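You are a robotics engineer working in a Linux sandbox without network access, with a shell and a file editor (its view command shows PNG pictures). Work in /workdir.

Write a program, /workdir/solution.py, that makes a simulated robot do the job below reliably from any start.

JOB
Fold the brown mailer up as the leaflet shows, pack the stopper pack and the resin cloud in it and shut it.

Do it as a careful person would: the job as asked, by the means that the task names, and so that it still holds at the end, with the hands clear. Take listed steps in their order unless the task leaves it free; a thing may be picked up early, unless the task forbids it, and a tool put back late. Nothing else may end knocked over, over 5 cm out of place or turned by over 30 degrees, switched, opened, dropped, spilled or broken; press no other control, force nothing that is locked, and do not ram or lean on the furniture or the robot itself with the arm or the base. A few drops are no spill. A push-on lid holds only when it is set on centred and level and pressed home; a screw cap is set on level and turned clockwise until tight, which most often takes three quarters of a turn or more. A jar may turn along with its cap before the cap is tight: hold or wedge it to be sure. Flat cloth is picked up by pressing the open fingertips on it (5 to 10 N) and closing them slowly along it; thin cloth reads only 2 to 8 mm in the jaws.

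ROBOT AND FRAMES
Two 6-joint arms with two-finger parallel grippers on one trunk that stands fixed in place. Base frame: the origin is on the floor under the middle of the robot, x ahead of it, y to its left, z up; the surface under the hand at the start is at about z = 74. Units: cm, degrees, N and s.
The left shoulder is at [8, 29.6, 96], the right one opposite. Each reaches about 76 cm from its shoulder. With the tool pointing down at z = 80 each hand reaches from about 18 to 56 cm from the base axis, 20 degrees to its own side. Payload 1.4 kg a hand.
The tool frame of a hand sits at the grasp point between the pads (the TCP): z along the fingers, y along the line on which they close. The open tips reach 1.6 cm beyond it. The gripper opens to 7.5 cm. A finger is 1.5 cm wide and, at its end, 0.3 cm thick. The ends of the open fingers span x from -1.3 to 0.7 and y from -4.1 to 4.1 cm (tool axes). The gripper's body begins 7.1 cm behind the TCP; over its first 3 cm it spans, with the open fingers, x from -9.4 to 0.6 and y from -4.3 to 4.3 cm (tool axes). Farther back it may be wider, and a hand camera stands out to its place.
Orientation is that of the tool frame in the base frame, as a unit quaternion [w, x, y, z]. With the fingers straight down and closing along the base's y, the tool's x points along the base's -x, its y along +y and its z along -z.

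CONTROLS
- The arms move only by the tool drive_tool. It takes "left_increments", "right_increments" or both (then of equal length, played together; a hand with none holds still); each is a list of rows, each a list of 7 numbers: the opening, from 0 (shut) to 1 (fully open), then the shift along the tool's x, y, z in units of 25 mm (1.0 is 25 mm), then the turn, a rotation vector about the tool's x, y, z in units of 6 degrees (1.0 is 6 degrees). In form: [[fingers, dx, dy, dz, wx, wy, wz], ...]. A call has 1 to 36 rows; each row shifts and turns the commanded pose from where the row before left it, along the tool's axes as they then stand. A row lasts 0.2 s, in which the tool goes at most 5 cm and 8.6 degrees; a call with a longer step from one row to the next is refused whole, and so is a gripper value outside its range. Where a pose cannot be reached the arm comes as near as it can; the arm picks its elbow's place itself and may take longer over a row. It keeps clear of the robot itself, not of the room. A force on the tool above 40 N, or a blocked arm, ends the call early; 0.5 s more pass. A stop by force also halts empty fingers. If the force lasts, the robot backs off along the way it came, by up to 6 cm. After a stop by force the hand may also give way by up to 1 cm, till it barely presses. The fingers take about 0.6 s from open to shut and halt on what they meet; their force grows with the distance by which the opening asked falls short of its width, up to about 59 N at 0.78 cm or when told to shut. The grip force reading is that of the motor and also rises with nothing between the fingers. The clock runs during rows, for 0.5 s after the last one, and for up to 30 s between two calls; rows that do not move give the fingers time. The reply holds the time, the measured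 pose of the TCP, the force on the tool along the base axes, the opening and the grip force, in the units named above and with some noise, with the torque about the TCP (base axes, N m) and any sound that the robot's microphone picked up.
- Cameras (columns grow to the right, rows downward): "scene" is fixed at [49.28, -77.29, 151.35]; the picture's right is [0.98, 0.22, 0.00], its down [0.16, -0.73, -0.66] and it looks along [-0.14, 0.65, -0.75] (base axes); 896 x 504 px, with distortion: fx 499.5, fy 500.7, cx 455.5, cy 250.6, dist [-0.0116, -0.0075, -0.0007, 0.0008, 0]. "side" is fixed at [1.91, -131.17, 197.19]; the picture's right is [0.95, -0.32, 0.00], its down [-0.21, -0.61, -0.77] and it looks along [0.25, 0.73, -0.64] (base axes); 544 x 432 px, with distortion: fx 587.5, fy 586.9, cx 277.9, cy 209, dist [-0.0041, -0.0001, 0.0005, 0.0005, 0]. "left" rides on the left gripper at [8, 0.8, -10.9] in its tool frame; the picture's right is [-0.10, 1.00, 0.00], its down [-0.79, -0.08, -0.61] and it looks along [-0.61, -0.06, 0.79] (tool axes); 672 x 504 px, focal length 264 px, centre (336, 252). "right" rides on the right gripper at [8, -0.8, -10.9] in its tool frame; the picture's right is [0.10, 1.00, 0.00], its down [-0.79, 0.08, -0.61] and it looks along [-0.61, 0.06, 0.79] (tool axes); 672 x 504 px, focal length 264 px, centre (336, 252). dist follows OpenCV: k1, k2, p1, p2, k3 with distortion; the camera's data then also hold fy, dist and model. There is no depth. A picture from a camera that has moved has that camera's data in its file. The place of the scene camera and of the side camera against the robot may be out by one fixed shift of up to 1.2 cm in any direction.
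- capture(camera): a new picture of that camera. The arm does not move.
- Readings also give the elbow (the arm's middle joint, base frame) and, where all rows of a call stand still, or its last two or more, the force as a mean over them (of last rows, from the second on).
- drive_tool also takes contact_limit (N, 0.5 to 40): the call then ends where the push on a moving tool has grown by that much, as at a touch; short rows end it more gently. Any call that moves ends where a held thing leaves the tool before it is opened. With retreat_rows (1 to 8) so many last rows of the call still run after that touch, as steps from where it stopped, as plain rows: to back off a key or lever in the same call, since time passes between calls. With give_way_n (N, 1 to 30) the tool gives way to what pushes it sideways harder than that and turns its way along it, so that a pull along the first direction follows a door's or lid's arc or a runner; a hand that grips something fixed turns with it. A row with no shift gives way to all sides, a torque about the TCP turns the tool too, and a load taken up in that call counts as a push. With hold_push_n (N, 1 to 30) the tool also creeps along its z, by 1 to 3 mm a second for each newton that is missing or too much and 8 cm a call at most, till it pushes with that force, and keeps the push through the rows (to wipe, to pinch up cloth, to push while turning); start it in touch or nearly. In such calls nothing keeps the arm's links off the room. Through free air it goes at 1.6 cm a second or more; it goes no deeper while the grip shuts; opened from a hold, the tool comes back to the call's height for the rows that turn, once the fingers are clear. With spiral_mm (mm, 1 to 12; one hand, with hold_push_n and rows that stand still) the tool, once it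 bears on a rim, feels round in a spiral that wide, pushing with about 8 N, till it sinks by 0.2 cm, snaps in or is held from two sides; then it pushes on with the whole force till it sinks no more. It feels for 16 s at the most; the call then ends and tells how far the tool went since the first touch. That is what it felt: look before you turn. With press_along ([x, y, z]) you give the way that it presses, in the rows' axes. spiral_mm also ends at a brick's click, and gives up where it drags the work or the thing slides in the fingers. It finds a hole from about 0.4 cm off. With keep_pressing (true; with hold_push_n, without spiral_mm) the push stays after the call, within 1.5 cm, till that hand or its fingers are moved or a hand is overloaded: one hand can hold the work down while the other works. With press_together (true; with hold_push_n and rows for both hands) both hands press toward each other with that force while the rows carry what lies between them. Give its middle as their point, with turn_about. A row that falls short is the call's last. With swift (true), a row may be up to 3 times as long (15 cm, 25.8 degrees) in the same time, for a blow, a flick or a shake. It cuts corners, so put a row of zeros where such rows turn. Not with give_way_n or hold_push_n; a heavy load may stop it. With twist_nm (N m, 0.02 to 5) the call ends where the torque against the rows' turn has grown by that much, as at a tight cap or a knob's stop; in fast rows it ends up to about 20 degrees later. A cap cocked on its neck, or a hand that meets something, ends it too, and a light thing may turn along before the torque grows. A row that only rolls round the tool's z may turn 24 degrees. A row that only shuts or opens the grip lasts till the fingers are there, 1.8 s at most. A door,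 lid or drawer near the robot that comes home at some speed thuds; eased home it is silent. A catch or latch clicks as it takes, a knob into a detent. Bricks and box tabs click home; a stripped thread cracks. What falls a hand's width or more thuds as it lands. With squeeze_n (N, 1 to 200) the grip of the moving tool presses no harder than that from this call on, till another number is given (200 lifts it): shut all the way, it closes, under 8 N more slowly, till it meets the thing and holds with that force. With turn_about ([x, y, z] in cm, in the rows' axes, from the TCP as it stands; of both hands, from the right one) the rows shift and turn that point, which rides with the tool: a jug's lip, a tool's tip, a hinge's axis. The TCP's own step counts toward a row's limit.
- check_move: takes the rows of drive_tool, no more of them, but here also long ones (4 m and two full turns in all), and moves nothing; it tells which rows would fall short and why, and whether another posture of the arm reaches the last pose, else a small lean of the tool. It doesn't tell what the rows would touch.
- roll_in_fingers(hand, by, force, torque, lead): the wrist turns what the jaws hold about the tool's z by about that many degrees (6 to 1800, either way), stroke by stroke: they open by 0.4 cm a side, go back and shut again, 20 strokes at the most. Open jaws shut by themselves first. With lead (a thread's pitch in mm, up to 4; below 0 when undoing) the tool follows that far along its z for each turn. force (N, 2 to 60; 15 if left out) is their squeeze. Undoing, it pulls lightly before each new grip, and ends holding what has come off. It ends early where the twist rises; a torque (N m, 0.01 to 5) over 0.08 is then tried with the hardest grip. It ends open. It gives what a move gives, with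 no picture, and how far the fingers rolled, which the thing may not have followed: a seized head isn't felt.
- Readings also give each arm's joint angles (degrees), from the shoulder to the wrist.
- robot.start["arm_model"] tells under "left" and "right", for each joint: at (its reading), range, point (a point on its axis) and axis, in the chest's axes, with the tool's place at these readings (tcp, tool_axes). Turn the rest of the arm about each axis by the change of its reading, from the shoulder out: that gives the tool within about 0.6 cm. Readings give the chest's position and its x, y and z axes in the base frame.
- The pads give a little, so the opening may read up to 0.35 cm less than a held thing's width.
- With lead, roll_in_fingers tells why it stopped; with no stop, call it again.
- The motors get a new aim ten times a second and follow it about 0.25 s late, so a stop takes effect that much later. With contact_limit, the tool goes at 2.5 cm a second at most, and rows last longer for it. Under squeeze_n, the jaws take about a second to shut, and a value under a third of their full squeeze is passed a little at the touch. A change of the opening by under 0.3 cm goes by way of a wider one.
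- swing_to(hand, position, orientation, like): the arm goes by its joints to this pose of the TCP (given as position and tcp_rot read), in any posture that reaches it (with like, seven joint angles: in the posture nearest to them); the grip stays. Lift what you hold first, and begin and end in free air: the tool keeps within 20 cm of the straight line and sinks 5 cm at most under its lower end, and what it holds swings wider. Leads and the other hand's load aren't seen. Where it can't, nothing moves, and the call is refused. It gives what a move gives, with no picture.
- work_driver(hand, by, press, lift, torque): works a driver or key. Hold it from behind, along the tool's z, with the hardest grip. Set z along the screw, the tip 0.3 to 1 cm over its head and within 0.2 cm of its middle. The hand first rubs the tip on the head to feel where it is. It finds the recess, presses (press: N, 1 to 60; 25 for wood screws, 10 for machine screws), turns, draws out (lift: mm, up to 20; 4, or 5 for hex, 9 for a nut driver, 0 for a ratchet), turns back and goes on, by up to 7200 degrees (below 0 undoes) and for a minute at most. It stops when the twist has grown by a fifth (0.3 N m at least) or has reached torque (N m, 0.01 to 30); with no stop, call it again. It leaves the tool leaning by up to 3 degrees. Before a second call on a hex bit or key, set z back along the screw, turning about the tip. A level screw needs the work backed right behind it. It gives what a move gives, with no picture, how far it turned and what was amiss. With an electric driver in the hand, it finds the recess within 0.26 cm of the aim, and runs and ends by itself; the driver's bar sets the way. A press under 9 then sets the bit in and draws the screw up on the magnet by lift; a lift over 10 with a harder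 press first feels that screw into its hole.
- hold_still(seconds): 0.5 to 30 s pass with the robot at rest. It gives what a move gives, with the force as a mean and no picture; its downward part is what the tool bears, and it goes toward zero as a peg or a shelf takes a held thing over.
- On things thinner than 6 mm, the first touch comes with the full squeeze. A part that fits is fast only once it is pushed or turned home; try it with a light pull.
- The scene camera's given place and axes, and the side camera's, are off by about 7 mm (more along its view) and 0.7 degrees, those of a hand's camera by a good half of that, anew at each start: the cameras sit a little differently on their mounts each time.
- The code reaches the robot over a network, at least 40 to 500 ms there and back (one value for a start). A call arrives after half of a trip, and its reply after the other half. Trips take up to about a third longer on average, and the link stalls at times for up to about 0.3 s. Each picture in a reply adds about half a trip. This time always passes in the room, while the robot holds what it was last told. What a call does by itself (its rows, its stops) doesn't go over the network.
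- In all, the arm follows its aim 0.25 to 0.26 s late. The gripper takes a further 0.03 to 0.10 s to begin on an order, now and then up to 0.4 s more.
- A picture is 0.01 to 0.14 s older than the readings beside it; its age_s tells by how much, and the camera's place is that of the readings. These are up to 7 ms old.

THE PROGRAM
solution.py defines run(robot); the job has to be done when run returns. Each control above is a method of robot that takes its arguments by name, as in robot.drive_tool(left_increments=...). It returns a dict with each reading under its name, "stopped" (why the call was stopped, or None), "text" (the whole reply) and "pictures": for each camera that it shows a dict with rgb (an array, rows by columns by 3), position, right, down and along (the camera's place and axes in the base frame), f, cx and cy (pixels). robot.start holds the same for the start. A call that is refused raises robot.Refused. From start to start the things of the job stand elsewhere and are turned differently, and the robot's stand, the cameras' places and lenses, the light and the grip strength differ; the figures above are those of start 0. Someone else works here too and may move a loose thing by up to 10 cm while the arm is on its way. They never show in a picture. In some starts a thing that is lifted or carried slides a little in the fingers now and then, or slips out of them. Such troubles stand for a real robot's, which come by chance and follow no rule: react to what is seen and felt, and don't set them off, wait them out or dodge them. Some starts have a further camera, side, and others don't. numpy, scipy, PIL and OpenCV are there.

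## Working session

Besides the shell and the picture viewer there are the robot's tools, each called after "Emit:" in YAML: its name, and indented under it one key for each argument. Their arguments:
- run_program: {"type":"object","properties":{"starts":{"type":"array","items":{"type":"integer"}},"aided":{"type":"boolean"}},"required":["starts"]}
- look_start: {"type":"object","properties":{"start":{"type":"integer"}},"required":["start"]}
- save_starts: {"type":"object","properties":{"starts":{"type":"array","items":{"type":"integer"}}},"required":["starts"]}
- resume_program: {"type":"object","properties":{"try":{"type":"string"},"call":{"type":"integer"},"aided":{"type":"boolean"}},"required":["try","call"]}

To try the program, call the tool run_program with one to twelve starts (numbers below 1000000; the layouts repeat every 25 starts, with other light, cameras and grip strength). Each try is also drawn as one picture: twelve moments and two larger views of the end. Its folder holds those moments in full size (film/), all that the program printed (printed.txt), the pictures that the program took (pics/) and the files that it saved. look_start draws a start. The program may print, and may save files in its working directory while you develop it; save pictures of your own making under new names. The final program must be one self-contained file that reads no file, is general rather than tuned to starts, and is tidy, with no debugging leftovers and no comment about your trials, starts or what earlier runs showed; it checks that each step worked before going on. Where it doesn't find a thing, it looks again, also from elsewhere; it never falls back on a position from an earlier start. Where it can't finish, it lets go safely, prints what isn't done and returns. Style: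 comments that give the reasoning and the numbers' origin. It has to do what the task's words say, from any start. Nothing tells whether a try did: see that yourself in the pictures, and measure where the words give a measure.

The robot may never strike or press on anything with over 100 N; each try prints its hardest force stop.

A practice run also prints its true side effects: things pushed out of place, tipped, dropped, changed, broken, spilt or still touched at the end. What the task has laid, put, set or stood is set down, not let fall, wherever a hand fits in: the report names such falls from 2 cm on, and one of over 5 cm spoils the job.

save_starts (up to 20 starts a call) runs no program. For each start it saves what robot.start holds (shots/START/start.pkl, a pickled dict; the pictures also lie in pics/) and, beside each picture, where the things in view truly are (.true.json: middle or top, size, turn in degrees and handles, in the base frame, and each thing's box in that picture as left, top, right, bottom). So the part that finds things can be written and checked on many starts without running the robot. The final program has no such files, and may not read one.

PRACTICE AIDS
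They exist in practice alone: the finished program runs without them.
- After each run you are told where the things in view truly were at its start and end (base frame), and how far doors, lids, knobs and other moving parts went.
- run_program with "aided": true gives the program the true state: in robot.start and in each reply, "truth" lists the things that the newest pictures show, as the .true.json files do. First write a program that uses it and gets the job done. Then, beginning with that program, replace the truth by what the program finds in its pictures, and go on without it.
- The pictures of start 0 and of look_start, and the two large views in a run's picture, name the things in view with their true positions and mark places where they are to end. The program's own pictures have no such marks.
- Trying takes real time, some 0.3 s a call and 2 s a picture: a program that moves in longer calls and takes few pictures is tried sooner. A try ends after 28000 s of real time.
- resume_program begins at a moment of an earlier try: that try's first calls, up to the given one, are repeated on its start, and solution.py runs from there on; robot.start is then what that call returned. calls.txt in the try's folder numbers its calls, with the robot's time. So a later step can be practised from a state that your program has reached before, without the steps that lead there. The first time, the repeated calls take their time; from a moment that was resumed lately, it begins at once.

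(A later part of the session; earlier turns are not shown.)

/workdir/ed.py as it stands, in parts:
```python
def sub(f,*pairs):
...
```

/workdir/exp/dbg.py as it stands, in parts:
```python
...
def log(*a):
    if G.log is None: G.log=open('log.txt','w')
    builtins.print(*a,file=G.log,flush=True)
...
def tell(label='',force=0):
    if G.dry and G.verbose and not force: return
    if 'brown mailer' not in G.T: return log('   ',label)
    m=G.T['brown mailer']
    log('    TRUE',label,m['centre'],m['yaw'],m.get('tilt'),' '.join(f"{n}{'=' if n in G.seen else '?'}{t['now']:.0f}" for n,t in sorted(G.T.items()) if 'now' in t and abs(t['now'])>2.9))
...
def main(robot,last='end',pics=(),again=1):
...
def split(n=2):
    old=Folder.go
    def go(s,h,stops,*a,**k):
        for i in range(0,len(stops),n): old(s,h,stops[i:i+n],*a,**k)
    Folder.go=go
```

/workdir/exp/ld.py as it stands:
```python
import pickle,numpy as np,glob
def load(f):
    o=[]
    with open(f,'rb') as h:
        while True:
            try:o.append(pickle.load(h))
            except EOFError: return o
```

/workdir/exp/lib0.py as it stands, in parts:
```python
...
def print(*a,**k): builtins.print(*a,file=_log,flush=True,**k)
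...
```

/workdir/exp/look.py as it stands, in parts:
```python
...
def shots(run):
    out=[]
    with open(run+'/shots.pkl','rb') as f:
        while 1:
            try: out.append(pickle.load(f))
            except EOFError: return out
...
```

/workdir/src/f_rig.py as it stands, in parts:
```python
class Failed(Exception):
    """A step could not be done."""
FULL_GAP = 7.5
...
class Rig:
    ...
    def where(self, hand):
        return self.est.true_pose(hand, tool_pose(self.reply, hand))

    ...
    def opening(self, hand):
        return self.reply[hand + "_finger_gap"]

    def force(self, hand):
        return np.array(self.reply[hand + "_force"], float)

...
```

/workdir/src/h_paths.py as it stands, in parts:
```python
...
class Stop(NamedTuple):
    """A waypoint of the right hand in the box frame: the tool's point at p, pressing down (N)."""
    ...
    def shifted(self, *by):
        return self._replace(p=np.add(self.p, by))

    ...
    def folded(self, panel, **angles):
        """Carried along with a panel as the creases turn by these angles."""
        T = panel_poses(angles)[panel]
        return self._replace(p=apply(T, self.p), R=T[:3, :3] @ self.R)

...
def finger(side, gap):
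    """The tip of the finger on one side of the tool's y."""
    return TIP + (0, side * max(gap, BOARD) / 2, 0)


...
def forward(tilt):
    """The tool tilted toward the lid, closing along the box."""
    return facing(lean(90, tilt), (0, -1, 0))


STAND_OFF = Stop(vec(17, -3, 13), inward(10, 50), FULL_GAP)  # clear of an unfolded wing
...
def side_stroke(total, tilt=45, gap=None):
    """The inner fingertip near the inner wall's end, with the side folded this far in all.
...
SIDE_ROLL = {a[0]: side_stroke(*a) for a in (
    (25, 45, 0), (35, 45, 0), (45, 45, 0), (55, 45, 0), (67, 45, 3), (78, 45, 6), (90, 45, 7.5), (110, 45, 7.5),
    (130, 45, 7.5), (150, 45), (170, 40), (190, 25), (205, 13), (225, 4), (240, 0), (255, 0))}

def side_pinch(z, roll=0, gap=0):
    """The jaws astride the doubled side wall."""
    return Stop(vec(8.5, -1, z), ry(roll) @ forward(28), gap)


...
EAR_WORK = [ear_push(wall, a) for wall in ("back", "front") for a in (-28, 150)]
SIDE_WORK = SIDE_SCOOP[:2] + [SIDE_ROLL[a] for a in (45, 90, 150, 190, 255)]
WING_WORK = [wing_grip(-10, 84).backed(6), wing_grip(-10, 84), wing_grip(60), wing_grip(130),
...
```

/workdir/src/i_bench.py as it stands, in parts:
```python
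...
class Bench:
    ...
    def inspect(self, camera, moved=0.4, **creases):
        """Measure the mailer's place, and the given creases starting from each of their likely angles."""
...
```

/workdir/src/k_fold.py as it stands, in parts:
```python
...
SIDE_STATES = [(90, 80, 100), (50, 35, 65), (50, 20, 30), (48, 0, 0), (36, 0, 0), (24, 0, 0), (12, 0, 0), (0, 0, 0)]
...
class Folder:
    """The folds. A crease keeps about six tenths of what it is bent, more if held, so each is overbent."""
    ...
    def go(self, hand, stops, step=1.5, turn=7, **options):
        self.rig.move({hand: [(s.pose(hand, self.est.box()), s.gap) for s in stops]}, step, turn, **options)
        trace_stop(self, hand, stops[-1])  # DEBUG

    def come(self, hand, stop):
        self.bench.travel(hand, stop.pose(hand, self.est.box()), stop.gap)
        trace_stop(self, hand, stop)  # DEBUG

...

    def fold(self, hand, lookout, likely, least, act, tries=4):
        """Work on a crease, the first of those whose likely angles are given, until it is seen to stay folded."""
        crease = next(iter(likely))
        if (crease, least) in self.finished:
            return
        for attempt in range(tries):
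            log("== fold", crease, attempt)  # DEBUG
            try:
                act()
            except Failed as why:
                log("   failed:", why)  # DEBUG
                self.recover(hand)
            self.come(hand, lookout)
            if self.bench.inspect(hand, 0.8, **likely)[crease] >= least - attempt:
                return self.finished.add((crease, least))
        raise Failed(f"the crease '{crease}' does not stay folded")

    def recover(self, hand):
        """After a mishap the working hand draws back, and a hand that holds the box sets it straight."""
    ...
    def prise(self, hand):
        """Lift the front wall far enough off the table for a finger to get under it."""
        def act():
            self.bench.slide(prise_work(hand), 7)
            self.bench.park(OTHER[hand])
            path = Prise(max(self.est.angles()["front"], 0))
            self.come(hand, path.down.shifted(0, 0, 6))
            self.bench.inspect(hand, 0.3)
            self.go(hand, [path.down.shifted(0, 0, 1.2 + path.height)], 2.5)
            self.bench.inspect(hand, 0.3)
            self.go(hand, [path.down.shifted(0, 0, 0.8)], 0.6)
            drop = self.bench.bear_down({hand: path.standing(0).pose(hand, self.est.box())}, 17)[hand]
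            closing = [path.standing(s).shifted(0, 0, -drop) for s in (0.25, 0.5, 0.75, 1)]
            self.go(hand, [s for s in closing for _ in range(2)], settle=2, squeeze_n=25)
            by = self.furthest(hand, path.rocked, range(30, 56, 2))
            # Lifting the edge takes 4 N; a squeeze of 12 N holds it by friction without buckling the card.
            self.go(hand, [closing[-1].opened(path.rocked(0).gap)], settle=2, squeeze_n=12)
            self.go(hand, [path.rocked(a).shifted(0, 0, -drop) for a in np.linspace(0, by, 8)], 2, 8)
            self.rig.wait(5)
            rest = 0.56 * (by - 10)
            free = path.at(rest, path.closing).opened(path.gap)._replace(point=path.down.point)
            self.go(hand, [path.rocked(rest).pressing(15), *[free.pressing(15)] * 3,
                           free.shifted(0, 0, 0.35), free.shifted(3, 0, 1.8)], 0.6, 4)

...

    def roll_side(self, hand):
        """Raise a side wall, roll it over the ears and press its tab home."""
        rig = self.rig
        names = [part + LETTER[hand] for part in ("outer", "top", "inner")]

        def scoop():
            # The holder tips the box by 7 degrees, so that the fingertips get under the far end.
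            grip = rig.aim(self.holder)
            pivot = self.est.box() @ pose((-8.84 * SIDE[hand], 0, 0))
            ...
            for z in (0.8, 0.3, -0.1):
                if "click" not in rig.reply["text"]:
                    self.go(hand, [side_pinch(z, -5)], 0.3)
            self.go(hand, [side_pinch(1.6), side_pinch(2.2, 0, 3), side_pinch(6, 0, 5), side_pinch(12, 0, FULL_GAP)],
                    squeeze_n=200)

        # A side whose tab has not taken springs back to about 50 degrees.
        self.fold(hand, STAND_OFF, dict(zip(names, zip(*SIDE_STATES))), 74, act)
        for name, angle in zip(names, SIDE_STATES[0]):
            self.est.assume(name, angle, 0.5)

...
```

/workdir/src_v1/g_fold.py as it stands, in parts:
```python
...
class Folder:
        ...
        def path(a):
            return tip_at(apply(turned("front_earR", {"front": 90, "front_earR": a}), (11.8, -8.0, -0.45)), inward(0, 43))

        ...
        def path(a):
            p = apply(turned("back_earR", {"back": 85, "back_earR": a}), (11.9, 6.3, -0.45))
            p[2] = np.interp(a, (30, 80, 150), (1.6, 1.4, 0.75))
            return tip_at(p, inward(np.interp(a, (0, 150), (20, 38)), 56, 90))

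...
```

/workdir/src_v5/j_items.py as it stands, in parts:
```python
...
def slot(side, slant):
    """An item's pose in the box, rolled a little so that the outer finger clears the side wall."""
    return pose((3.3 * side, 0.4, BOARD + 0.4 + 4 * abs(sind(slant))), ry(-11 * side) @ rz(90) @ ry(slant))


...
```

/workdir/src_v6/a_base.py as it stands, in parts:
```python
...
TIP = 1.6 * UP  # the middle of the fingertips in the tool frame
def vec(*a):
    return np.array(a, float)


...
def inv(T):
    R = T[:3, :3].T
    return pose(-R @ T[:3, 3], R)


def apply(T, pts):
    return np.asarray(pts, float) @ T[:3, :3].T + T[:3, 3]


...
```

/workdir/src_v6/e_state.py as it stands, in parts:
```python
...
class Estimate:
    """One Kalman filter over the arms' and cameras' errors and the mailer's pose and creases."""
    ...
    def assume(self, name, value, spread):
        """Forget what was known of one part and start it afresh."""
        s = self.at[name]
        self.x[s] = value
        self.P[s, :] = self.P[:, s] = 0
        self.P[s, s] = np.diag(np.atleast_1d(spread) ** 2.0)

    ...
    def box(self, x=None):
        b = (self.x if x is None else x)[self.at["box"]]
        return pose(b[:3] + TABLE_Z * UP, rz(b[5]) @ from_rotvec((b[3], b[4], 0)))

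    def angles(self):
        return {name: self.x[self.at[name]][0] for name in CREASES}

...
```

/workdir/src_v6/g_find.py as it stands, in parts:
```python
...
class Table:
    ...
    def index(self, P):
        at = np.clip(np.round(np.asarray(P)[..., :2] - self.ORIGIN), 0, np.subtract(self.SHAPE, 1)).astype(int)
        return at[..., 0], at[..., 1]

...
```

View /workdir/v/a.jpg

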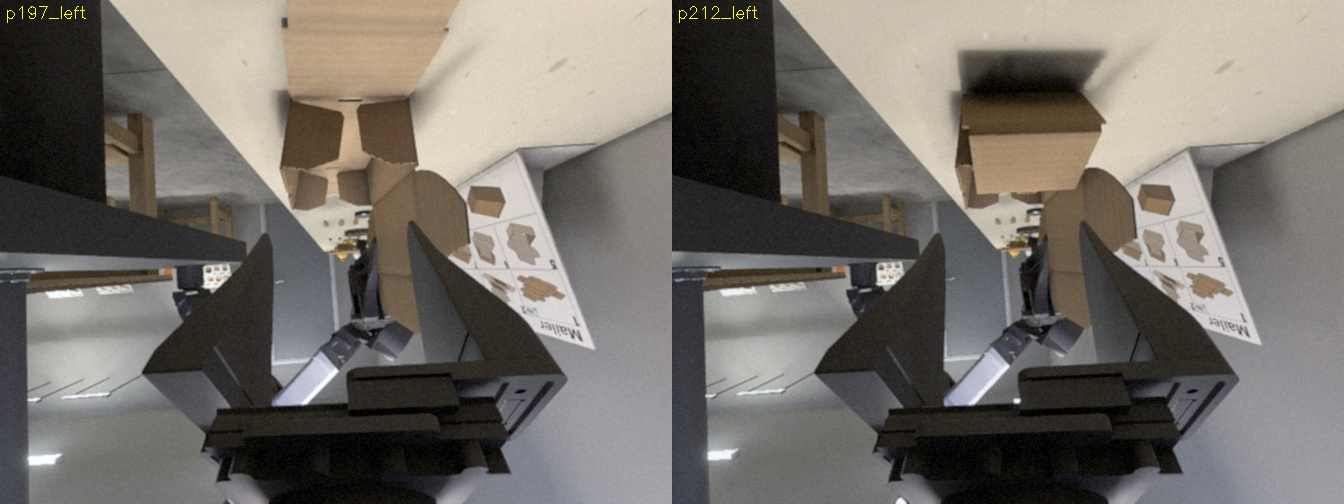

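```bash
cd /workdir && cp -r src src_v7 && cat >> exp/dbg.py <<'E'
def telling():
    global trace_stop
    old=trace_stop
    def trace_stop(f,h,s): old(f,h,s); tell()
E
cat > exp/e2.py <<'E'
def run(robot):
    telling(); split(2); Folder.fold.__defaults__=(1,)
    main(robot,last='sideL',again=0)
E
./mk exp/e2.py runs/081_start37/ck_earsL.pkl; cat src/f_rig.py
```

```text
class Failed(Exception):
    """A step could not be done."""


FULL_GAP = 7.5


def facing(z, x):
    """Tool orientation with the fingers along z and the camera's side toward x."""
    z = unit(z)
    x = unit(np.asarray(x, float) - z * np.dot(x, z))
    return np.array([x, np.cross(z, x), z]).T


def lean(azimuth, tilt):
    """The direction that is tilted from straight down toward an azimuth."""
    return vec(sind(tilt) * cosd(azimuth), sind(tilt) * sind(azimuth), -cosd(tilt))


def tip_at(p, R, point=TIP):
    """Tool pose that puts a point of the tool (by default the middle of the tips) at p."""
    return pose(np.asarray(p, float) - R @ np.asarray(point, float), R)


class Rig:
    """The robot with its errors taken out: poses given to it and got from it are true ones."""

    def __init__(self, robot):
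        self.robot = robot
        self.reply = robot.start
        self.est = Estimate()
        self.command = {h: tool_pose(self.reply, h) for h in HANDS}
        self.gap = {h: min(self.reply[h + "_finger_gap"], FULL_GAP) for h in HANDS}
        self.shifts = {h: [] for h in HANDS}
        self.tints = {}
        self.adrift = set()  # hands whose command the robot has reset to a pose not known exactly

    def where(self, hand):
        return self.est.true_pose(hand, tool_pose(self.reply, hand))

    def aim(self, hand):
        return self.est.true_pose(hand, self.command[hand])

    def opening(self, hand):
        return self.reply[hand + "_finger_gap"]

    def force(self, hand):
        return np.array(self.reply[hand + "_force"], float)

    def move(self, paths, step=2.5, turn=7.0, settle=0, **options):
        """Lead hands through waypoints, each a pose or (pose, gap), step cm a row at most.

        The n-th waypoints of both hands are reached together."""
        paths = {h: p if isinstance(p, list) else [p] for h, p in paths.items()}
        rows = {h: [(self.command[h], self.gap[h])] for h in paths}
        for i in range(max(map(len, paths.values()))):
            legs, n = {}, 1
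            for h, path in paths.items():
                A, a = B, b = rows[h][-1]
                if i < len(path):
                    B, b = path[i] if isinstance(path[i], tuple) else (path[i], None)
                    B = A if B is None else within_reach(h, self.est.read_pose(h, B), 1)
                    b = a if b is None else b
                legs[h] = (A, a, B, b)
                d = pose_change(A, B)
                n = max(n, np.linalg.norm(d[:3]) / step, np.linalg.norm(d[3:]) / turn, abs(b - a) / (2 * step))
            n = int(np.ceil(n - 1e-6))
            for h, (A, a, B, b) in legs.items():
                rows[h] += [(between(A, B, k / n), a + (b - a) * k / n) for k in range(1, n + 1)]
        rows = {h: r[1:] + r[-1:] * settle for h, r in rows.items()}
        trace_plan(self, rows)  # DEBUG
        done, total = 0, len(next(iter(rows.values())))
        while done < total:
            calls, before = {}, (dict(self.command), dict(self.gap))
            for h in rows:
                calls[h + "_increments"] = []
                for T, gap in rows[h][done:done + 36]:
                    D = inv(self.command[h]) @ T
                    shift, turn = D[:3, 3], rotvec(D[:3, :3])
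                    # After a stop the first step can be longer than a row may be.
                    share = 1 / max(1, np.linalg.norm(shift) / 4.9, np.linalg.norm(turn) / 8.5)
                    self.command[h], self.gap[h] = between(self.command[h], T, share), gap
                    row = (np.clip(gap / FULL_GAP, 0, 1), *share * shift / 2.5, *share * turn / 6)
                    calls[h + "_increments"].append([float(v) for v in row])
            try:
                self.reply = self.robot.drive_tool(**calls, **options)
            except self.robot.Refused as why:
                self.command, self.gap = before
                raise Failed(f"a move was refused: {why}") from None
            trace_move(self, rows)  # DEBUG
            text = self.reply["text"]
            if not self.reply["stopped"] and "out of reach" not in text:
                done += 36
                continue
            # The robot then takes up its command from where the hand has got to.
            last = re.search(r"row (\d+)", text)
            done = min(done + (int(last[1]) if last else 36), total)
            for h in rows:
                self.command[h], self.gap[h] = rows[h][done - 1]
            for h in HANDS:
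                if self.reply["stopped"] or h + " hand" in text:
                    self.command[h] = tool_pose(self.reply, h)
                    self.adrift.add(h)
            # Card that gives way between the fingers is taken for a lost load; that is no reason to stop,
            # nor is a row that falls short by no more than the soft arm gives.
            short = re.search(r"short by (\S+) cm and (\S+)", text)
            grazed = short and not self.reply["stopped"] and float(short[1]) < 1.2 and float(short[2]) < 8
            if not grazed and "left the tool" not in text:
                raise Failed("a move ended early: " + str(self.reply["stopped"] or "out of reach"))

    def back_off(self, hand):
        """Stop pushing, let go, and draw the fingers out the way they point."""
        T = self.where(hand)
        out = T @ pose(-5 * UP)
        with suppress(Failed):  # as far as it goes will do
            self.move({hand: [T, (None, max(self.opening(hand) + 1, 3)), pose(UP) @ out, pose(6 * UP) @ out]},
                      1.5, squeeze_n=200)

    def regain(self, hand):
        """In free air a hand rests within 3 mm of its command, which is thus known again."""
        if hand in self.adrift:
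            self.adrift.remove(hand)
            meant, self.command[hand] = self.aim(hand), tool_pose(self.reply, hand)
            self.move({hand: meant})

    def wait(self, seconds):
        for part in np.diff(np.linspace(0, seconds, int(np.ceil(seconds / 30)) + 1)):
            self.reply = self.robot.hold_still(seconds=float(part))

    def picture(self, camera):
        """A new picture, which keeps its camera's name and the robot's readings."""
        pic = Picture(camera, self.robot.capture(camera=camera)["pictures"][camera], self.reply)
        if camera in HANDS and self.opening(camera) > 7 and len(self.shifts[camera]) < 7:
            shift = mount_shift(pic, camera, self.opening(camera))
            if shift is not None:
                self.shifts[camera].append(shift)
                self.est.mount[camera] = pose(np.median(self.shifts[camera], 0)) @ CAMERA_MOUNT[camera]
        return pic

    def view(self, pic):
        """A picture with its camera's best known pose, and blanked out where the arms were."""
        pieces = [(block(*zip(*PLATE)), 1.0)]
        ball = np.vstack([np.eye(3), -np.eye(3), block((-1, 1), (-1, 1), (-1, 1)) / 3 ** 0.5]) * 1.1
        for h in HANDS:
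            T = self.est.true_pose(h, tool_pose(pic.readings, h))
            margin = 0.1 if h == pic.camera else 0.4
            pieces += [(apply(T, P), margin) for P in gripper_pieces(pic.readings[h + "_finger_gap"])]
            links = [(ARM_BASE[h] - 5 * UP, ARM_BASE[h], 4.5)] + arm_capsules(h, T)[:3 if h == pic.camera else None]
            pieces += [(np.vstack([a + r * ball, b + r * ball]), 0.3) for a, b, r in links]
            if h == pic.camera:
                pic.T = T @ self.est.mount[h]
        if pic.camera not in HANDS:
            pic.T = nudged(pic.read, self.est.x[self.est.at[pic.camera]])
        return View(pic, self.tints[pic.camera], pieces)

    def look(self, camera, **options):
        return self.est.see(self.view(self.picture(camera)), **options)
```

Emit:
resume_program:
  try: "081_start37"
  call: 184
  aided: true

```text
start 37: the program ran to its end; ended at 549 s after 42 calls; force stops 0; side effects: none; picture: runs/082_start37/film.png
truly, at the start (base frame, cm): brown mailer middle [43.4, 8.9, 74.2], turned -106.0 degrees; stopper pack middle [51.1, -15.8, 75.0], turned 36.0 degrees; brown mailer inside top [43.8, 8.8, 74.3], turned -106.0 degrees; resin cloud middle [41.8, 35.0, 74.9], turned 140.0 degrees; brown mailer left front ear middle [38.6, 21.5, 74.2], turned to -0.0 degrees (shut 90.0, open 0.0); brown mailer right front ear middle [32.5, 0.9, 74.2], turned to -0.0 degrees (shut 90.0, open 0.0); brown mailer front wall middle [35.4, 11.2, 74.2], turned to -0.0 degrees (shut 90.0, open 0.0); brown mailer right wall top middle [39.0, -6.0, 74.2], turned to -0.0 degrees (shut 90.0, open 0.0); brown mailer right inner wall middle [38.1, -9.2, 74.2], turned to -0.0 degrees (shut 90.0, open 0.0);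 brown mailer right outer wall middle [40.0, -2.6, 74.2], turned to 0.0 degrees (shut 90.0, open 0.0); brown mailer left outer wall middle [46.7, 20.4, 74.2], turned to 0.0 degrees (shut 90.0, open 0.0); brown mailer left wall top middle [47.7, 23.8, 74.2], turned to -0.0 degrees (shut 90.0, open 0.0); brown mailer left inner wall middle [48.7, 27.0, 74.2], turned to -0.0 degrees (shut 90.0, open 0.0); brown mailer left back ear middle [54.2, 16.9, 74.2], turned to -0.0 degrees (shut 90.0, open 0.0); brown mailer right back ear middle [48.2, -3.7, 74.2], turned to -0.0 degrees (shut 90.0, open 0.0); brown mailer back wall middle [51.4, 6.6, 74.2], turned to -0.0 degrees (shut 90.0, open 0.0)
truly, at the end (base frame, cm): brown mailer middle [44.7, 6.6, 74.1], turned -98.0 degrees; stopper pack middle [60.7, -26.7, 75.0], turned 3.0 degrees; brown mailer inside top [45.1, 6.5, 74.3], turned -98.0 degrees; resin cloud middle [53.6, 40.4, 74.9], turned -166.0 degrees; brown mailer left front ear middle [42.6, 15.6, 77.5], turned to 85.6 degrees (shut 90.0, open 0.0); brown mailer left inner wall middle [46.1, 16.4, 81.0], turned to 63.3 degrees (shut 90.0, open 0.0); brown mailer left wall top middle [46.5, 19.2, 79.4], turned to 41.1 degrees (shut 90.0, open 0.0); brown mailer left outer wall middle [46.2, 17.3, 76.6], turned to 51.3 degrees (shut 90.0, open 0.0); brown mailer right inner wall middle [42.1, -12.1, 74.3], turned to 0.6 degrees (shut 90.0, open 0.0); brown mailer front wall middle [39.1, 7.4, 77.2], turned to 80.8 degrees (shut 90.0, open 0.0); brown mailer left lid wing middle [53.4, 15.4, 85.2], turned to -13.1 degrees (shut 90.0, open 0.0); brown mailer right wall top middle [42.6, -8.7, 74.2], turned to 0.6 degrees (shut 90.0, open 0.0); brown mailer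 left back ear middle [49.3, 14.6, 77.5], turned to 89.4 degrees (shut 90.0, open 0.0); long gold ray middle [40.9, -50.7, 74.6], turned 93.0 degrees; brown mailer right front ear middle [40.1, -1.7, 77.5], turned to 80.6 degrees (shut 90.0, open 0.0); brown mailer right lid wing middle [50.1, -4.3, 85.3], turned to 0.3 degrees (shut 90.0, open 0.0)
truly, parts that move: brown mailer left front ear turns from 90 (shut) to 0 (open) degrees: -0 at the start, -7.3 to 160.1 on the way, 85.6 at the end; brown mailer right front ear turns from 90 (shut) to 0 (open) degrees: -0 at the start, -7.3 to 155.3 on the way, 80.6 at the end; brown mailer front wall turns from 90 (shut) to 0 (open) degrees: -0 at the start, -0 to 140 on the way, 80.8 at the end; brown mailer right wall top turns from 90 (shut) to 0 (open) degrees: -0 at the start, -0 to 2.5 on the way, 0.6 at the end; brown mailer right inner wall turns from 90 (shut) to 0 (open) degrees: -0 at the start, -0 to 1.5 on the way, 0.6 at the end; brown mailer right outer wall turns from 90 (shut) to 0 (open) degrees: 0 at the start, -2.1 to 8 on the way, 0.4 at the end; brown mailer left outer wall turns from 90 (shut) to 0 (open) degrees: 0 at the start, -0.2 to 90.5 on the way, 51.3 at the end; brown mailer left wall top turns from 90 (shut) to 0 (open) degrees: -0 at the start, -0.3 to 78.4 on the way, 41.1 at the end
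```

```bash
cd /workdir && ./lw 82
```

```text
#### 082_start37
spot [45 6 -76] -> [44 6 -100] 18 -65
187 >> right hand out of reach, approached as far as the arm can: row 1 (row 1: the arm can't take that pose from this posture; short by 0.0 cm and 4.0 degrees)
189 r [8.7 -5.8 8.9] [0.5 -1.2 -0.7] F [-2 3 -2] g 4.5 x=45.2 y=6.6 z=74.2 yaw=-96 tilt=0 back=72 backEL=93 backER=87 front=79 frontEL=93 frontER=81
191 r [16.6 9.8 14.4] [0 0 -0] F [-1 -8 0] g 4.0 wingL=-13
192 44.9 5.8 -97 err 0.8 -0.2 -1 wingL:-3~1(-13) m 174/183
193 r [6.8 8.4 10.5] [-0.3 0.1 0.3] F [2 -2 2] g 3.5
195 r [6.8 7.6 10.4] [-0.3 0.3 0.5] F [-1 9 1] g 0.2 back=74
196 r [6.8 5.8 10.6] [-0.2 0.2 0.6] F [-1 6 2] g 0.2 back=82
197 r [6.8 5 10.6] [-0.3 0.2 0.6] F [3 -2 3] g 0.2 back=87 lid=3
spot [45 6 -97] -> [45 6 -97] 18 18
198 l [17 -3 13] [-0.2 -0.1 0.2] F [-2 -4 1] g 7.5
199 44.8 6.3 -97 err 0.4 -0.1 -1 tilt 1 wingL:-4~1(-13) m 196/214
slip [0.4 -0.2 0.6 0.9 0.3 0.2]
== fold outerL 0
200 l [25.3 -1 2.5] [-0.3 0.1 0.3] F [-3 -4 3] g 0.0
202 l [20.5 -1 1 ] [-0.2 0.1 0.1] F [4 2 -3] g 0.0 z=75.4 tilt=8 lid=5 outerR=8
203 l [20.7 -1 1.7] [-0.2 0.2 0.1] F [1 1 -3] g 0.0
205 l [18.6 -1 6.5] [0 0.1 0 ] F [3 6 -5] g 0.0 z=74.3 tilt=1 innerL=9 lid=3 outerL=27 topL=10
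206 l [15.5 -1 9.4] [-0.1 0 0 ] F [2 3 -2] g 0.0 innerL=7 outerL=50 topL=8
207 l [11.2 -1 10.7] [-0.2 -0.1 0.4] F [3 0 1] g 6.0 outerL=76
208 l [7.5 -1 10.5] [-0.1 0 0.3] F [2 3 1] g 7.5 innerL=11 outerL=90 topL=13
209 l [5.4 -1 8.6] [0 0.2 0.3] F [3 -5 5] g 5.2 topL=49
210 l [4.7 -1 6 ] [-0.1 0.4 0.5] F [1 3 0] g 4.8 innerL=23 topL=74
211 l [5.1 -1 3.6] [-0.1 0.5 0.5] F [-1 2 1] g 3.8 innerL=55 topL=78
212 l [6.8 -1 2 ] [-0.2 0.4 0.5] F [1 -1 3] g 2.2 backEL=89 frontEL=89 innerL=93 topL=71
213 l [8.5 -1 1.6] [-0.2 0.4 0.7] F [-1 0 7] g 1.3 backEL=92 front=81 frontEL=92 innerL=104
214 l [8.5 -1 1.3] [-0.2 0.4 0.8] F [4 -7 13] g 0.9 backEL=90 frontEL=90 innerL=111 topL=69
215 l [8.5 -1 0.8] [-0.1 0.6 1.2] F [4 -7 23] g 1.0
216 l [8.5 -1 0.3] [-0.1 0.7 1.4] F [5 -9 25] g 1.0
217 l [8.5 -1 -0.1] [-0.1 0.8 1.4] F [6 -8 26] g 1.0
218 l [8.5 -1 2.2] [-0.5 0.3 0.1] F [-1 1 -3] g 3.0 innerL=98 topL=63
219 l [8.5 -1 12 ] [-0.2 0 0.2] F [0 0 -3] g 7.5 frontEL=86 innerL=63 outerL=52 topL=41
220 l [17 -3 13] [-0.2 0 0.1] F [-2 -2 0] g 7.5
221 44.7 6.6 -97 err 0.2 -0.2 -1 frontEL:92~2(86) wingL:-5~1(-13) outerL:50~1(52) topL:37~4(41) innerL:67~4(63) m 164/174
FAILED sideL the crease 'outerL' does not stay folded
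```

```bash
cd /workdir && cat > exp/sides.py <<'E'
import glob,re,sys
for d in sorted(sum((glob.glob(f'/workdir/runs/{int(n):03d}_*') for n in sys.argv[1:]),[])):
    o='';on=False
    for l in open(d+'/log.txt'):
        if '== fold' in l:
            on='outer' in l
            if on: o+='\n'+d[-8:].split('t')[-1]+l.split()[2][-1]+l.split()[3]+' '
        if not on: continue
        m=re.match(r'\s+\. \d+ . \[(.*?)\] off \[(.*?)\] F \[(.*?)\] g (\S+)',l)
        if m:
            p,f,F=([float(x) for x in g.split()] for g in m.groups()[:3])
            if p[0]<9 and p[2]<2.1: o+=f' {p[2]+f[2]:.1f}/{F[2]:.0f}/{m[4]}'
        if 'click' in l: o+=' C'
        if 'passed its' in l and '>>' in l: o+=' STOP'
        m=re.search(r'outer.:\S+?(\(.*?\)) top.:\S+?(\(.*?\)) inner.:\S+?(\(.*?\))',l)
        if m: o+='  '+''.join(m.groups()).replace('?','').replace(')(',',')
    print(o,end='')
E
python3 exp/sides.py 80 81; echo; for s in 26 28 44; do grep "TRUE END" runs/081_start$s/log.txt | cut -c1-260; done
```

```text
10L0  2.9/4/2.6 2.7/13/1.5 2.6/16/1.5 2.5/22/1.5 C 1.9/22/1.1  (90,81,99)
10R0  2.5/1/2.3 2.3/12/1.7 2.2/18/1.7 2.1/24/1.6 C 1.5/18/1.0  (90,79,100)
16L0  2.3/6/2.2 2.3/1/1.6 2.0/15/0.9 1.8/25/1.0 C 1.5/29/1.0  (90,80,99)
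16R0  2.6/7/2.3 2.4/14/1.7 2.3/16/1.7 2.2/23/1.8 2.1/29/1.8 1.7/29/1.8 C  (90,81,99)
19L0  2.6/4/2.3 2.5/13/1.4 2.3/14/0.9 C 2.1/24/0.9  (90,78,101)
19R0  2.5/7/2.2 2.4/11/1.7 2.4/12/1.7 2.2/16/1.6 C 1.6/16/1.0  (90,81,98)
2L0  2.7/5/2.3 2.6/9/1.6 2.5/15/1.6 2.4/22/1.5 C 1.8/18/1.0  (90,80,100)
2R0  2.1/0/2.3 2.0/9/1.3 1.5/7/0.9 1.4/17/0.9 1.2/24/1.0 0.9/28/1.0  (90,77,103)
21L0  2.9/4/2.3 2.7/13/1.5 2.7/17/1.5 2.5/24/1.5 C 1.6/14/1.0  (90,78,101)
21R0  2.5/3/2.3 2.4/12/1.6 2.3/13/1.6 2.1/16/1.2 C 1.7/19/1.0  (90,80,100)
22L0  2.7/7/2.3 2.5/14/1.5 2.4/22/1.5 1.7/13/1.0 C 1.6/23/1.0  (90,79,100)
22R0  2.4/1/2.3 2.2/-1/1.3 2.0/10/0.9 1.9/19/0.9 1.8/25/1.0 C 1.5/29/1.0  (90,78,101)
23L0  2.5/6/2.3 2.4/14/1.7 2.3/17/1.7 2.1/26/1.8 1.7/29/1.7 1.3/28/1.6  (90,78,102)
23R0  2.4/4/2.2 2.2/16/1.5 2.0/17/0.9 C 1.8/27/1.0  (90,78,101)
24L0  2.2/7/2.3 2.1/21/1.3 1.5/17/0.9 1.3/28/1.0 C 0.9/32/1.0  (90,80,100)
24R0  2.5/5/2.3 2.5/12/1.5 2.4/18/1.6 2.3/24/1.6 1.5/16/1.2 1.4/21/1.2  (90,79,102)
6L0  2.4/5/2.3 2.2/-1/1.6 1.9/10/0.9 1.8/21/0.9 C 1.6/28/1.0  (90,79,100)
6R0  2.5/9/2.3 2.4/16/1.8 2.3/20/1.9 2.2/26/1.9 1.7/28/1.8 C 0.5/11/1.0  (90,80,100)
8L0  2.7/6/2.0 2.4/6/1.4 2.2/10/0.9 2.1/20/1.0 1.9/28/1.0 C 1.5/28/1.0  (90,79,101)
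8R0  2.3/6/2.3 2.2/14/1.6 2.1/22/1.6 1.9/28/1.5 C 1.3/19/1.0  (90,79,100)
25L0  2.8/7/2.2 2.7/14/1.5 2.5/16/0.9 2.3/23/1.0 C 2.0/27/1.0  (90,80,100)
25R0  2.6/8/2.2 2.2/11/1.5 C 2.0/13/0.9  (90,79,100)
26L0  2.7/3/2.5 2.3/15/1.4 2.0/13/0.9 C 1.8/23/1.0  (90,79,100)
26R0  2.7/-1/2.3 2.5/18/1.7 2.4/19/1.7 2.2/28/1.8 1.8/30/1.7 1.6/34/1.8  (90,79,101)
28L0  2.5/8/2.3 2.4/23/1.6 2.1/27/1.6 STOP  (51,53,55)
28L1  2.3/4/2.2 2.0/-3/1.3 1.8/17/0.9 1.5/28/1.0 C STOP  (90,80,99)
28R0  2.6/8/2.3 2.5/13/1.7 2.5/15/1.7 2.3/23/1.8 2.2/28/1.8 1.9/28/1.8  (52,55,56)
28R1  2.1/0/2.2 2.1/1/1.5 1.9/8/0.9 1.8/16/0.9 1.6/19/1.0 1.5/26/1.0  (90,78,103)
29L0  2.5/5/2.3 2.3/10/1.6 2.2/14/1.5 1.6/12/1.0 1.5/19/1.0 C 1.3/26/1.0  (90,79,100)
29R0  2.9/2/2.2 2.5/23/1.8 2.4/26/1.9 2.0/29/1.9 1.8/36/1.9 STOP  (90,70,109)
30L0  3.0/6/2.3 2.7/3/1.6 2.4/18/0.9 C 2.2/25/1.0  (90,80,99)
30R0  2.3/0/2.2 2.2/1/1.3 2.0/16/0.9 C 1.8/24/1.0  (90,80,100)
32L0  2.7/5/2.2 2.6/12/1.5 2.4/14/0.9 2.3/22/1.0 C 2.0/27/1.0  (90,80,100)
32R0  2.1/1/3.6 2.0/13/1.4 1.7/15/0.9 1.6/22/1.0 C 1.3/28/1.0  (90,80,99)
34L0  2.9/6/2.2 2.3/-2/1.5 2.2/14/0.9 2.0/26/1.0 C 1.6/28/1.0  (90,79,100)
34R0  2.8/4/2.2 2.7/15/1.8 2.6/20/1.8 2.4/29/1.8 1.9/30/1.8 1.8/35/1.8 C  (90,79,100)
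37L0  2.6/5/2.2 2.3/-1/1.6 2.1/15/0.9 1.9/25/1.0 1.5/29/1.0 1.1/29/1.0  (52,38,66)
37L1  2.4/1/2.3 2.0/4/1.2 1.8/3/0.9 1.7/16/0.9 1.4/28/0.9 1.1/31/0.9  (52,38,69)
37L2  2.5/3/2.0 2.0/3/1.4 1.8/11/0.9 1.7/17/0.9 1.5/26/1.0 1.2/25/1.0  (52,38,70)
37L3  2.5/3/2.3 2.0/4/1.2 1.8/7/0.9 1.7/18/0.9 1.5/28/0.9 1.2/32/0.9  (52,38,70)
37L0  2.5/2/2.3 2.0/2/1.4 1.9/4/0.9 1.6/13/0.9 1.5/23/1.0 1.2/28/1.0  (52,38,70)
37L1  2.4/1/2.3 1.9/3/1.4 1.8/8/0.9 1.6/19/0.9 1.5/28/0.9 1.1/31/0.9  (52,38,70)
37L2  2.3/2/2.2 2.0/3/1.6 1.9/7/0.9 1.8/19/0.9 1.4/29/0.9 1.1/30/0.9  (52,38,70)
37L3  2.5/3/2.2 2.0/1/1.6 1.9/7/0.9 1.7/19/1.0 1.5/26/1.0 1.1/27/1.0  (52,38,70)
40L0  2.7/3/2.3 2.5/13/1.4 2.2/11/0.9 2.1/21/1.0 C 1.9/27/1.0  (90,80,100)
40R0  2.6/7/2.3 2.4/11/1.8 2.3/18/1.8 2.2/24/1.7 C 1.1/12/1.0  (90,80,99)
43L0  2.7/3/2.3 2.5/9/1.5 2.4/13/1.5 2.3/21/1.5 2.1/27/1.5 C 1.3/18/1.0  (90,78,101)
43R0  2.6/13/2.3 2.4/17/1.8 2.3/20/1.8 2.1/27/1.9 1.8/32/1.8 1.6/36/1.8 C STOP  (90,82,97)
44L0  2.7/6/2.2 2.5/15/1.5 2.2/15/0.9 2.0/24/1.0 C 1.7/29/1.0  (90,80,99)
44R0  2.6/5/2.2 2.5/10/1.5 2.4/11/0.9 1.8/10/0.9 1.5/15/1.0 2.1/23/1.0  (90,78,103)
45L0  2.8/8/2.2 2.7/17/1.7 2.6/20/1.7 2.3/24/1.5 C 1.7/17/1.0  (90,79,100)
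45R0  2.5/7/2.3 2.4/13/1.7 2.3/17/1.8 2.2/23/1.7 1.0/11/1.1 0.9/16/1.1 C  (90,78,101)
    TRUE END [41.4, 1.7, 74.1] -103.0 0 back?91 back_earL?89 back_earR=90 front?89 front_earL=90 front_earR=90 innerL=99 innerR=98 lid?91 outerL=90 outerR=90 topL=80 topR=81 tuck?88 wingL=90 wingR=90
    TRUE END [53.1, 11.8, 74.1] -62.0 0 back=91 back_earL=90 back_earR?90 front=89 front_earL=90 front_earR=90 innerL=99 innerR?100 lid=91 outerL=90 outerR?90 topL=81 topR=80 tuck=88 wingL=90 wingR?90
    TRUE END [54.5, 16.0, 74.1] -59.0 0 back=91 back_earL=90 back_earR?89 front=89 front_earL=90 front_earR=90 innerL=99 innerR?99 lid=91 outerL=90 outerR?90 topL=80 topR=81 tuck=88 wingL=90 wingR?96
```

```bash
cd /workdir && cat exp/ld.py; cat > t.py <<'E'
import glob,re,sys,pickle
sys.path.insert(0,'exp')
from ld import load
exec(open('dev.py').read().split('def load')[0])
for d in sorted(glob.glob('runs/08[01]_*')):
    S={s['n']:s for s in load(d+'/shots.pkl')}; L=open(d+'/log.txt').read().split('\n'); o=d.split('start')[1]
    ns=sorted(S)
    for i,l in enumerate(L):
        if '== fold outer' in l and l.endswith('0'):
            n=int([x for x in L[:i] if 'STATE' in x][-1].split()[0]); t=S[n]['truth']; s2=S[ns[ns.index(n)+1]]
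            e=Estimate(); e.x=s2['x']; A=e.angles()
            g=lambda t,k: f"{t[k]['now']:.1f}" if k in t else '-'
            o+=f"  {l.split()[2][-1]}: f {g(t,'front')} e{A['front']:.0f} ->{g(s2['truth'],'front')} b {g(t,'back')} e{A['back']:.0f} ->{g(s2['truth'],'back')}"
    print(o)
E
python3 t.py
```

```text
import pickle,numpy as np,glob
def load(f):
    o=[]
    with open(f,'rb') as h:
        while True:
            try:o.append(pickle.load(h))
            except EOFError: return o
10  L: f - e83 ->- b 87.1 e86 ->87.8  R: f 89.6 e89 ->89.8 b 87.7 e87 ->87.6
16  L: f - e84 ->- b 86.8 e86 ->87.9  R: f 89.6 e90 ->89.5 b 87.9 e87 ->87.8
19  L: f - e84 ->- b 90.4 e90 ->90.2  R: f 90.0 e90 ->90.1 b 90.2 e89 ->90.1
2  L: f - e84 ->- b 87.9 e88 ->88.3  R: f 89.7 e89 ->89.5 b 88.3 e87 ->88.2
20
21  L: f - e84 ->- b 85.3 e83 ->85.6  R: f 90.8 e91 ->90.5 b 85.5 e85 ->85.7
22  L: f - e84 ->- b 88.6 e88 ->89.1  R: f 89.8 e90 ->89.0 b 89.1 e88 ->87.9
23  L: f - e84 ->- b 88.0 e86 ->88.4  R: f 91.2 e91 ->91.0 b 82.1 e82 ->82.1
24  L: f - e84 ->- b 86.0 e86 ->88.1  R: f 89.6 e90 ->89.3 b 88.1 e87 ->88.0
3
6  L: f - e84 ->- b 86.8 e87 ->88.6  R: f 90.1 e90 ->90.5 b 88.6 e88 ->88.4
8  L: f - e84 ->- b 87.7 e87 ->88.1  R: f 89.7 e89 ->89.5 b 88.1 e87 ->88.0
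25  L: f - e84 ->- b 85.7 e85 ->87.1  R: f 88.8 e89 ->88.8 b 87.1 e86 ->87.1
26  L: f - e84 ->- b 86.2 e85 ->86.5  R: f 90.8 e90 ->90.6 b 86.5 e86 ->86.5
28  L: f - e85 ->- b 86.8 e87 ->90.0  R: f 90.0 e90 ->90.0 b 90.2 e90 ->90.3
29  L: f - e84 ->- b 87.7 e87 ->88.0  R: f 90.5 e90 ->90.1 b 88.0 e88 ->88.0
30  L: f - e84 ->- b 87.9 e87 ->88.3  R: f 89.0 e89 ->87.1 b 88.3 e88 ->88.2
32  L: f - e84 ->- b 87.6 e86 ->88.1  R: f 89.0 e89 ->89.0 b 88.1 e87 ->88.0
34  L: f - e85 ->- b 84.1 e82 ->85.4  R: f 89.3 e89 ->89.4 b 85.4 e85 ->85.6
37  L: f - e78 ->- b 86.6 e83 ->87.1  L: f - e82 ->- b 85.6 e84 ->86.0
40  L: f - e84 ->- b 85.1 e84 ->85.6  R: f 89.7 e89 ->89.7 b 85.5 e85 ->85.8
43  L: f - e84 ->- b 88.5 e87 ->88.1  R: f 89.8 e90 ->89.8 b 88.1 e87 ->88.0
44  L: f - e85 ->- b 88.7 e89 ->89.5  R: f 89.0 e89 ->88.8 b 89.5 e88 ->89.4
45  L: f - e85 ->- b 86.5 e86 ->88.3  R: f 89.4 e90 ->89.4 b 88.3 e86 ->88.1
```

```bash
cd /workdir && sed -n '/^def gripper_pieces/,/^def gripper_clear/p' src/c_model.py && cat ed.py && python3 - <<'E'
from ed import sub
sub('h','''def side_pinch(z,''','''def front_nudge(v):
    """The shut tips before the front wall."""
    return Stop(vec(5.5, v, 5), forward(28), 0, TIP - (0.7, 0, 0))


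def side_pinch(z,''',
'''for a in (45, 90, 150, 190, 255)]''','''for a in (45, 90, 150, 190, 255)] + [front_nudge(-8)]''')
sub('k','''    def fold(self, hand, lookout, likely, least, act, tries=4):
        """Work on a crease, the first of those whose likely angles are given, until it is seen to stay folded."""''',
'''    def fold(self, hand, lookout, likely, least, act, tries=4, whole=False):
        """Work on a crease, the first of those whose likely angles are given, until it is seen to stay folded.

        With whole, an attempt that was cut short does not count, however the crease looks."""''',
'''            try:
                act()
            except Failed as why:
                log("   failed:", why)  # DEBUG
                self.recover(hand)
            self.come(hand, lookout)
            if self.bench.inspect(hand, 0.8, **likely)[crease] >= least - attempt:''',
'''            counts = True
            try:
                act()
            except Failed as why:
                log("   failed:", why)  # DEBUG
                counts = not whole
                self.recover(hand)
            self.come(hand, lookout)
            if self.bench.inspect(hand, 0.8, **likely)[crease] >= least - attempt and counts:''',
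'''    def roll_side(self, hand):''','''    def press_tab(self, hand):
        """Pinch the doubled side wall and drag it down until its tab is in the floor's slot."""
        rig = self.rig
        self.go(hand, [side_pinch(1.6, 0, 2.3).shifted(-0.5, 0, 0)], 0.4)
        # The tab rides over the floor; pushed down meanwhile, it jams there. So the jaws shut unloaded.
        for lift in (0, 0.3, 0.5):
            z = apply(inv(self.est.box()) @ rig.where(hand), TIP)[2] + lift
            self.go(hand, [side_pinch(z, 0, rig.opening(hand)).shifted(-0.4, 0, 0), side_pinch(z, 0, 1.3)], 0.3)
            self.go(hand, [side_pinch(z, -3)], 0.5, settle=3, squeeze_n=25)
            if rig.opening(hand) < 1.25:  # three boards
                break
        else:
            raise Failed("the inner wall does not close")
        # The tab takes at a push of up to 30 N, half of which goes down the outer wall; the arm gives 1 cm to 25 N.
        while z > -0.2 and rig.force(hand)[2] < 30 and "click" not in rig.reply["text"]:
            z -= min((34 - rig.force(hand)[2]) / 25, 0.6)
            self.go(hand, [side_pinch(z, -5)], 0.3)
        self.go(hand, [side_pinch(1.6), side_pinch(2.2, 0, 3), side_pinch(6, 0, 5), side_pinch(12, 0, FULL_GAP)],
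                squeeze_n=200)

    def roll_side(self, hand):''',
('''        def act():
            outer, top, inner =''','''        for name, angle in zip(names, SIDE_STATES[0]):'''),
'''        def roll(outer, top, inner):
            total = outer + top + inner
            if self.grip_at is lid_grip and (self.est.angles()["front"] < 82.5 or total > 100):
                # A front wall that leans out lifts its ear into the way of the side's top.
                near = [front_nudge(-8).shifted(4, 0, 6), front_nudge(-8)]
                self.go(hand, near + [front_nudge(-5.1)] * 4 + near[::-1] + [STAND_OFF], 1.2)
                self.est.assume("front", 84, 3)
            if total < 12:
                scoop()
            elif top + inner < 45:
                gap = np.interp(total, (55, 90), (0, FULL_GAP))
                touch = side_stroke(90, 45, gap)._replace(p=on("innerR", 19.8, -1, -1, outerR=outer, topR=top, innerR=inner))
                self.go(hand, [touch.shifted(5, 0, 5), touch.shifted(5, 0, 0), touch], 2)
            else:
                # A side that has sprung back is gathered in: the outer finger stands it up again.
                wide = Stop(vec(9.2, -1, 3.3), SIDE_ROLL[90].R, FULL_GAP, finger(-1, FULL_GAP))
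                self.go(hand, [wide.shifted(7.5, 0, 4), wide.shifted(6, 0, 0)], 2)
                self.go(hand, [wide], 0.8)
                total = 135
            self.go(hand, [stop for angle, stop in SIDE_ROLL.items() if angle > 1.2 * total], 0.8)

        def act():
            outer, top, inner = (self.est.angles()[name] for name in names)
            if outer + top + inner > 220:
                self.go(hand, [side_pinch(z, 0, 4) for z in (12, 3)], 1.5)
            else:
                roll(outer, top, inner)
            self.press_tab(hand)

        # A side whose tab has not taken springs back to about 50 degrees, unless the tab is wedged on the floor.
        self.fold(hand, STAND_OFF, dict(zip(names, zip(*SIDE_STATES))), 74, act, whole=True)
''')
E
sed -n '/def roll_side/,/def fold_wing/p' src/k_fold.py | tail -12
cat > exp/e2.py <<'E'
def run(robot):
    telling()
    main(robot,last='sideR',again=0)
E
./mk exp/e2.py runs/081_start37/ck_earsL.pkl runs/081_start28/ck_earsL.pkl runs/081_start29/ck_sideL.pkl
```

```text
def gripper_pieces(gap):
    """Convex pieces of the gripper in the tool frame."""
    pieces = [block((-9.4, 0.7), (-4.5, 4.5), (-8.3, -5.4)), block((-7.4, -1.4), (-3, 3), (-19.5, -8.3))]
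    for s in (-1, 1):
        rings = [block((x0, x1), (s * gap / 2, s * (gap / 2 + t)), (z,)) for z, x0, x1, t in FINGER]
        pieces += [np.vstack(pair) for pair in zip(rings, rings[1:])]
    return pieces


def gripper_clearance(T, gap, points):
def sub(f,*pairs):
    f='/workdir/'+(f if '/' in f else 'src/'+[n for n in __import__('os').listdir('/workdir/src') if n.startswith(f+'_')][0]); s=open(f).read()
    for a,b in zip(pairs[::2],pairs[1::2]):
        if isinstance(a,tuple):
            assert s.count(a[0])==1,(f,a[0],s.count(a[0])); i=s.index(a[0]); j=s.index(a[1],i+1) if a[1] else len(s); s=s[:i]+b+s[j:]
        else:
            assert s.count(a)==1,(f,a,s.count(a)); s=s.replace(a,b)
    open(f,'w').write(s)
            if outer + top + inner > 220:
                self.go(hand, [side_pinch(z, 0, 4) for z in (12, 3)], 1.5)
            else:
                roll(outer, top, inner)
            self.press_tab(hand)

        # A side whose tab has not taken springs back to about 50 degrees, unless the tab is wedged on the floor.
        self.fold(hand, STAND_OFF, dict(zip(names, zip(*SIDE_STATES))), 74, act, whole=True)
        for name, angle in zip(names, SIDE_STATES[0]):
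            self.est.assume(name, angle, 0.5)

    def fold_wing(self, hand):
```

Emit:
resume_program:
  try: "081_start37"
  call: 184
  aided: true

```text
start 37: the program ran to its end; ended at 614 s after 56 calls; force stops 0; side effects: mailer front is still touched; picture: runs/083_start37/film.png
truly, at the start (base frame, cm): brown mailer middle [43.4, 8.9, 74.2], turned -106.0 degrees; stopper pack middle [51.1, -15.8, 75.0], turned 36.0 degrees; brown mailer inside top [43.8, 8.8, 74.3], turned -106.0 degrees; resin cloud middle [41.8, 35.0, 74.9], turned 140.0 degrees; brown mailer left front ear middle [38.6, 21.5, 74.2], turned to -0.0 degrees (shut 90.0, open 0.0); brown mailer right front ear middle [32.5, 0.9, 74.2], turned to -0.0 degrees (shut 90.0, open 0.0); brown mailer front wall middle [35.4, 11.2, 74.2], turned to -0.0 degrees (shut 90.0, open 0.0); brown mailer right wall top middle [39.0, -6.0, 74.2], turned to -0.0 degrees (shut 90.0, open 0.0); brown mailer right inner wall middle [38.1, -9.2, 74.2], turned to -0.0 degrees (shut 90.0, open 0.0); brown mailer right outer wall middle [40.0, -2.6, 74.2], turned to 0.0 degrees (shut 90.0, open 0.0); brown mailer left outer wall middle [46.7, 20.4, 74.2], turned to 0.0 degrees (shut 90.0, open 0.0); brown mailer left wall top middle [47.7, 23.8, 74.2], turned to -0.0 degrees (shut 90.0, open 0.0); brown mailer left inner wall middle [48.7, 27.0, 74.2], turned to -0.0 degrees (shut 90.0, open 0.0); brown mailer left back ear middle [54.2, 16.9, 74.2], turned to -0.0 degrees (shut 90.0, open 0.0); brown mailer right back ear middle [48.2, -3.7, 74.2], turned to -0.0 degrees (shut 90.0, open 0.0); brown mailer back wall middle [51.4, 6.6, 74.2], turned to -0.0 degrees (shut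 90.0, open 0.0)
truly, at the end (base frame, cm): brown mailer middle [45.4, 6.4, 74.1], turned -96.0 degrees; stopper pack middle [60.7, -26.7, 75.0], turned 3.0 degrees; resin cloud middle [53.6, 40.4, 74.9], turned -166.0 degrees; brown mailer left front ear middle [43.3, 15.2, 77.2], turned to 89.4 degrees (shut 90.0, open 0.0); brown mailer left wall top middle [46.2, 14.9, 80.5], turned to 80.0 degrees (shut 90.0, open 0.0); brown mailer left inner wall middle [46.2, 14.5, 77.5], turned to 99.3 degrees (shut 90.0, open 0.0); brown mailer front wall middle [40.2, 6.9, 77.3], turned to 88.8 degrees (shut 90.0, open 0.0); brown mailer left outer wall middle [46.3, 15.2, 77.3], turned to 89.6 degrees (shut 90.0, open 0.0); brown mailer left back ear middle [49.3, 14.6, 77.3], turned to 89.4 degrees (shut 90.0, open 0.0); brown mailer back wall middle [50.7, 5.9, 77.3], turned to 86.9 degrees (shut 90.0, open 0.0); brown mailer right lid wing middle [50.0, -4.1, 85.4], turned to 0.2 degrees (shut 90.0, open 0.0); brown mailer right wall top middle [44.5, -2.1, 80.5], turned to 80.2 degrees (shut 90.0, open 0.0); brown mailer left lid wing middle [52.6, 15.7, 85.4], turned to -13.1 degrees (shut 90.0, open 0.0); brown mailer lid middle [51.1, 5.8, 85.4], turned to 0.6 degrees (shut 90.0, open 0.0); brown mailer right front ear middle [41.6, -1.8, 77.2], turned to 89.4 degrees (shut 90.0, open 0.0); brown mailer right outer wall middle [44.5, -2.4, 77.3], turned to 89.6 degrees (shut 90.0, open 0.0)
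truly, parts that move: brown mailer left front ear turns from 90 (shut) to 0 (open) degrees: -0 at the start, -0 to 92.9 on the way, 89.4 at the end; brown mailer right front ear turns from 90 (shut) to 0 (open) degrees: -0 at the start, -0 to 90 on the way, 89.4 at the end; brown mailer front wall turns from 90 (shut) to 0 (open) degrees: -0 at the start, -0 to 90.4 on the way, 88.8 at the end; brown mailer right wall top turns from 90 (shut) to 0 (open) degrees: -0 at the start, -0 to 99.5 on the way, 80.2 at the end; brown mailer right inner wall turns from 90 (shut) to 0 (open) degrees: -0 at the start, -0 to 108.2 on the way, 99.1 at the end; brown mailer right outer wall turns from 90 (shut) to 0 (open) degrees: 0 at the start, 0 to 90.4 on the way, 89.6 at the end; brown mailer left outer wall turns from 90 (shut) to 0 (open) degrees: 0 at the start, 0 to 90.4 on the way, 89.6 at the end; brown mailer left wall top turns from 90 (shut) to 0 (open) degrees: -0 at the start, -0 to 95.1 on the way, 80 at the end
```

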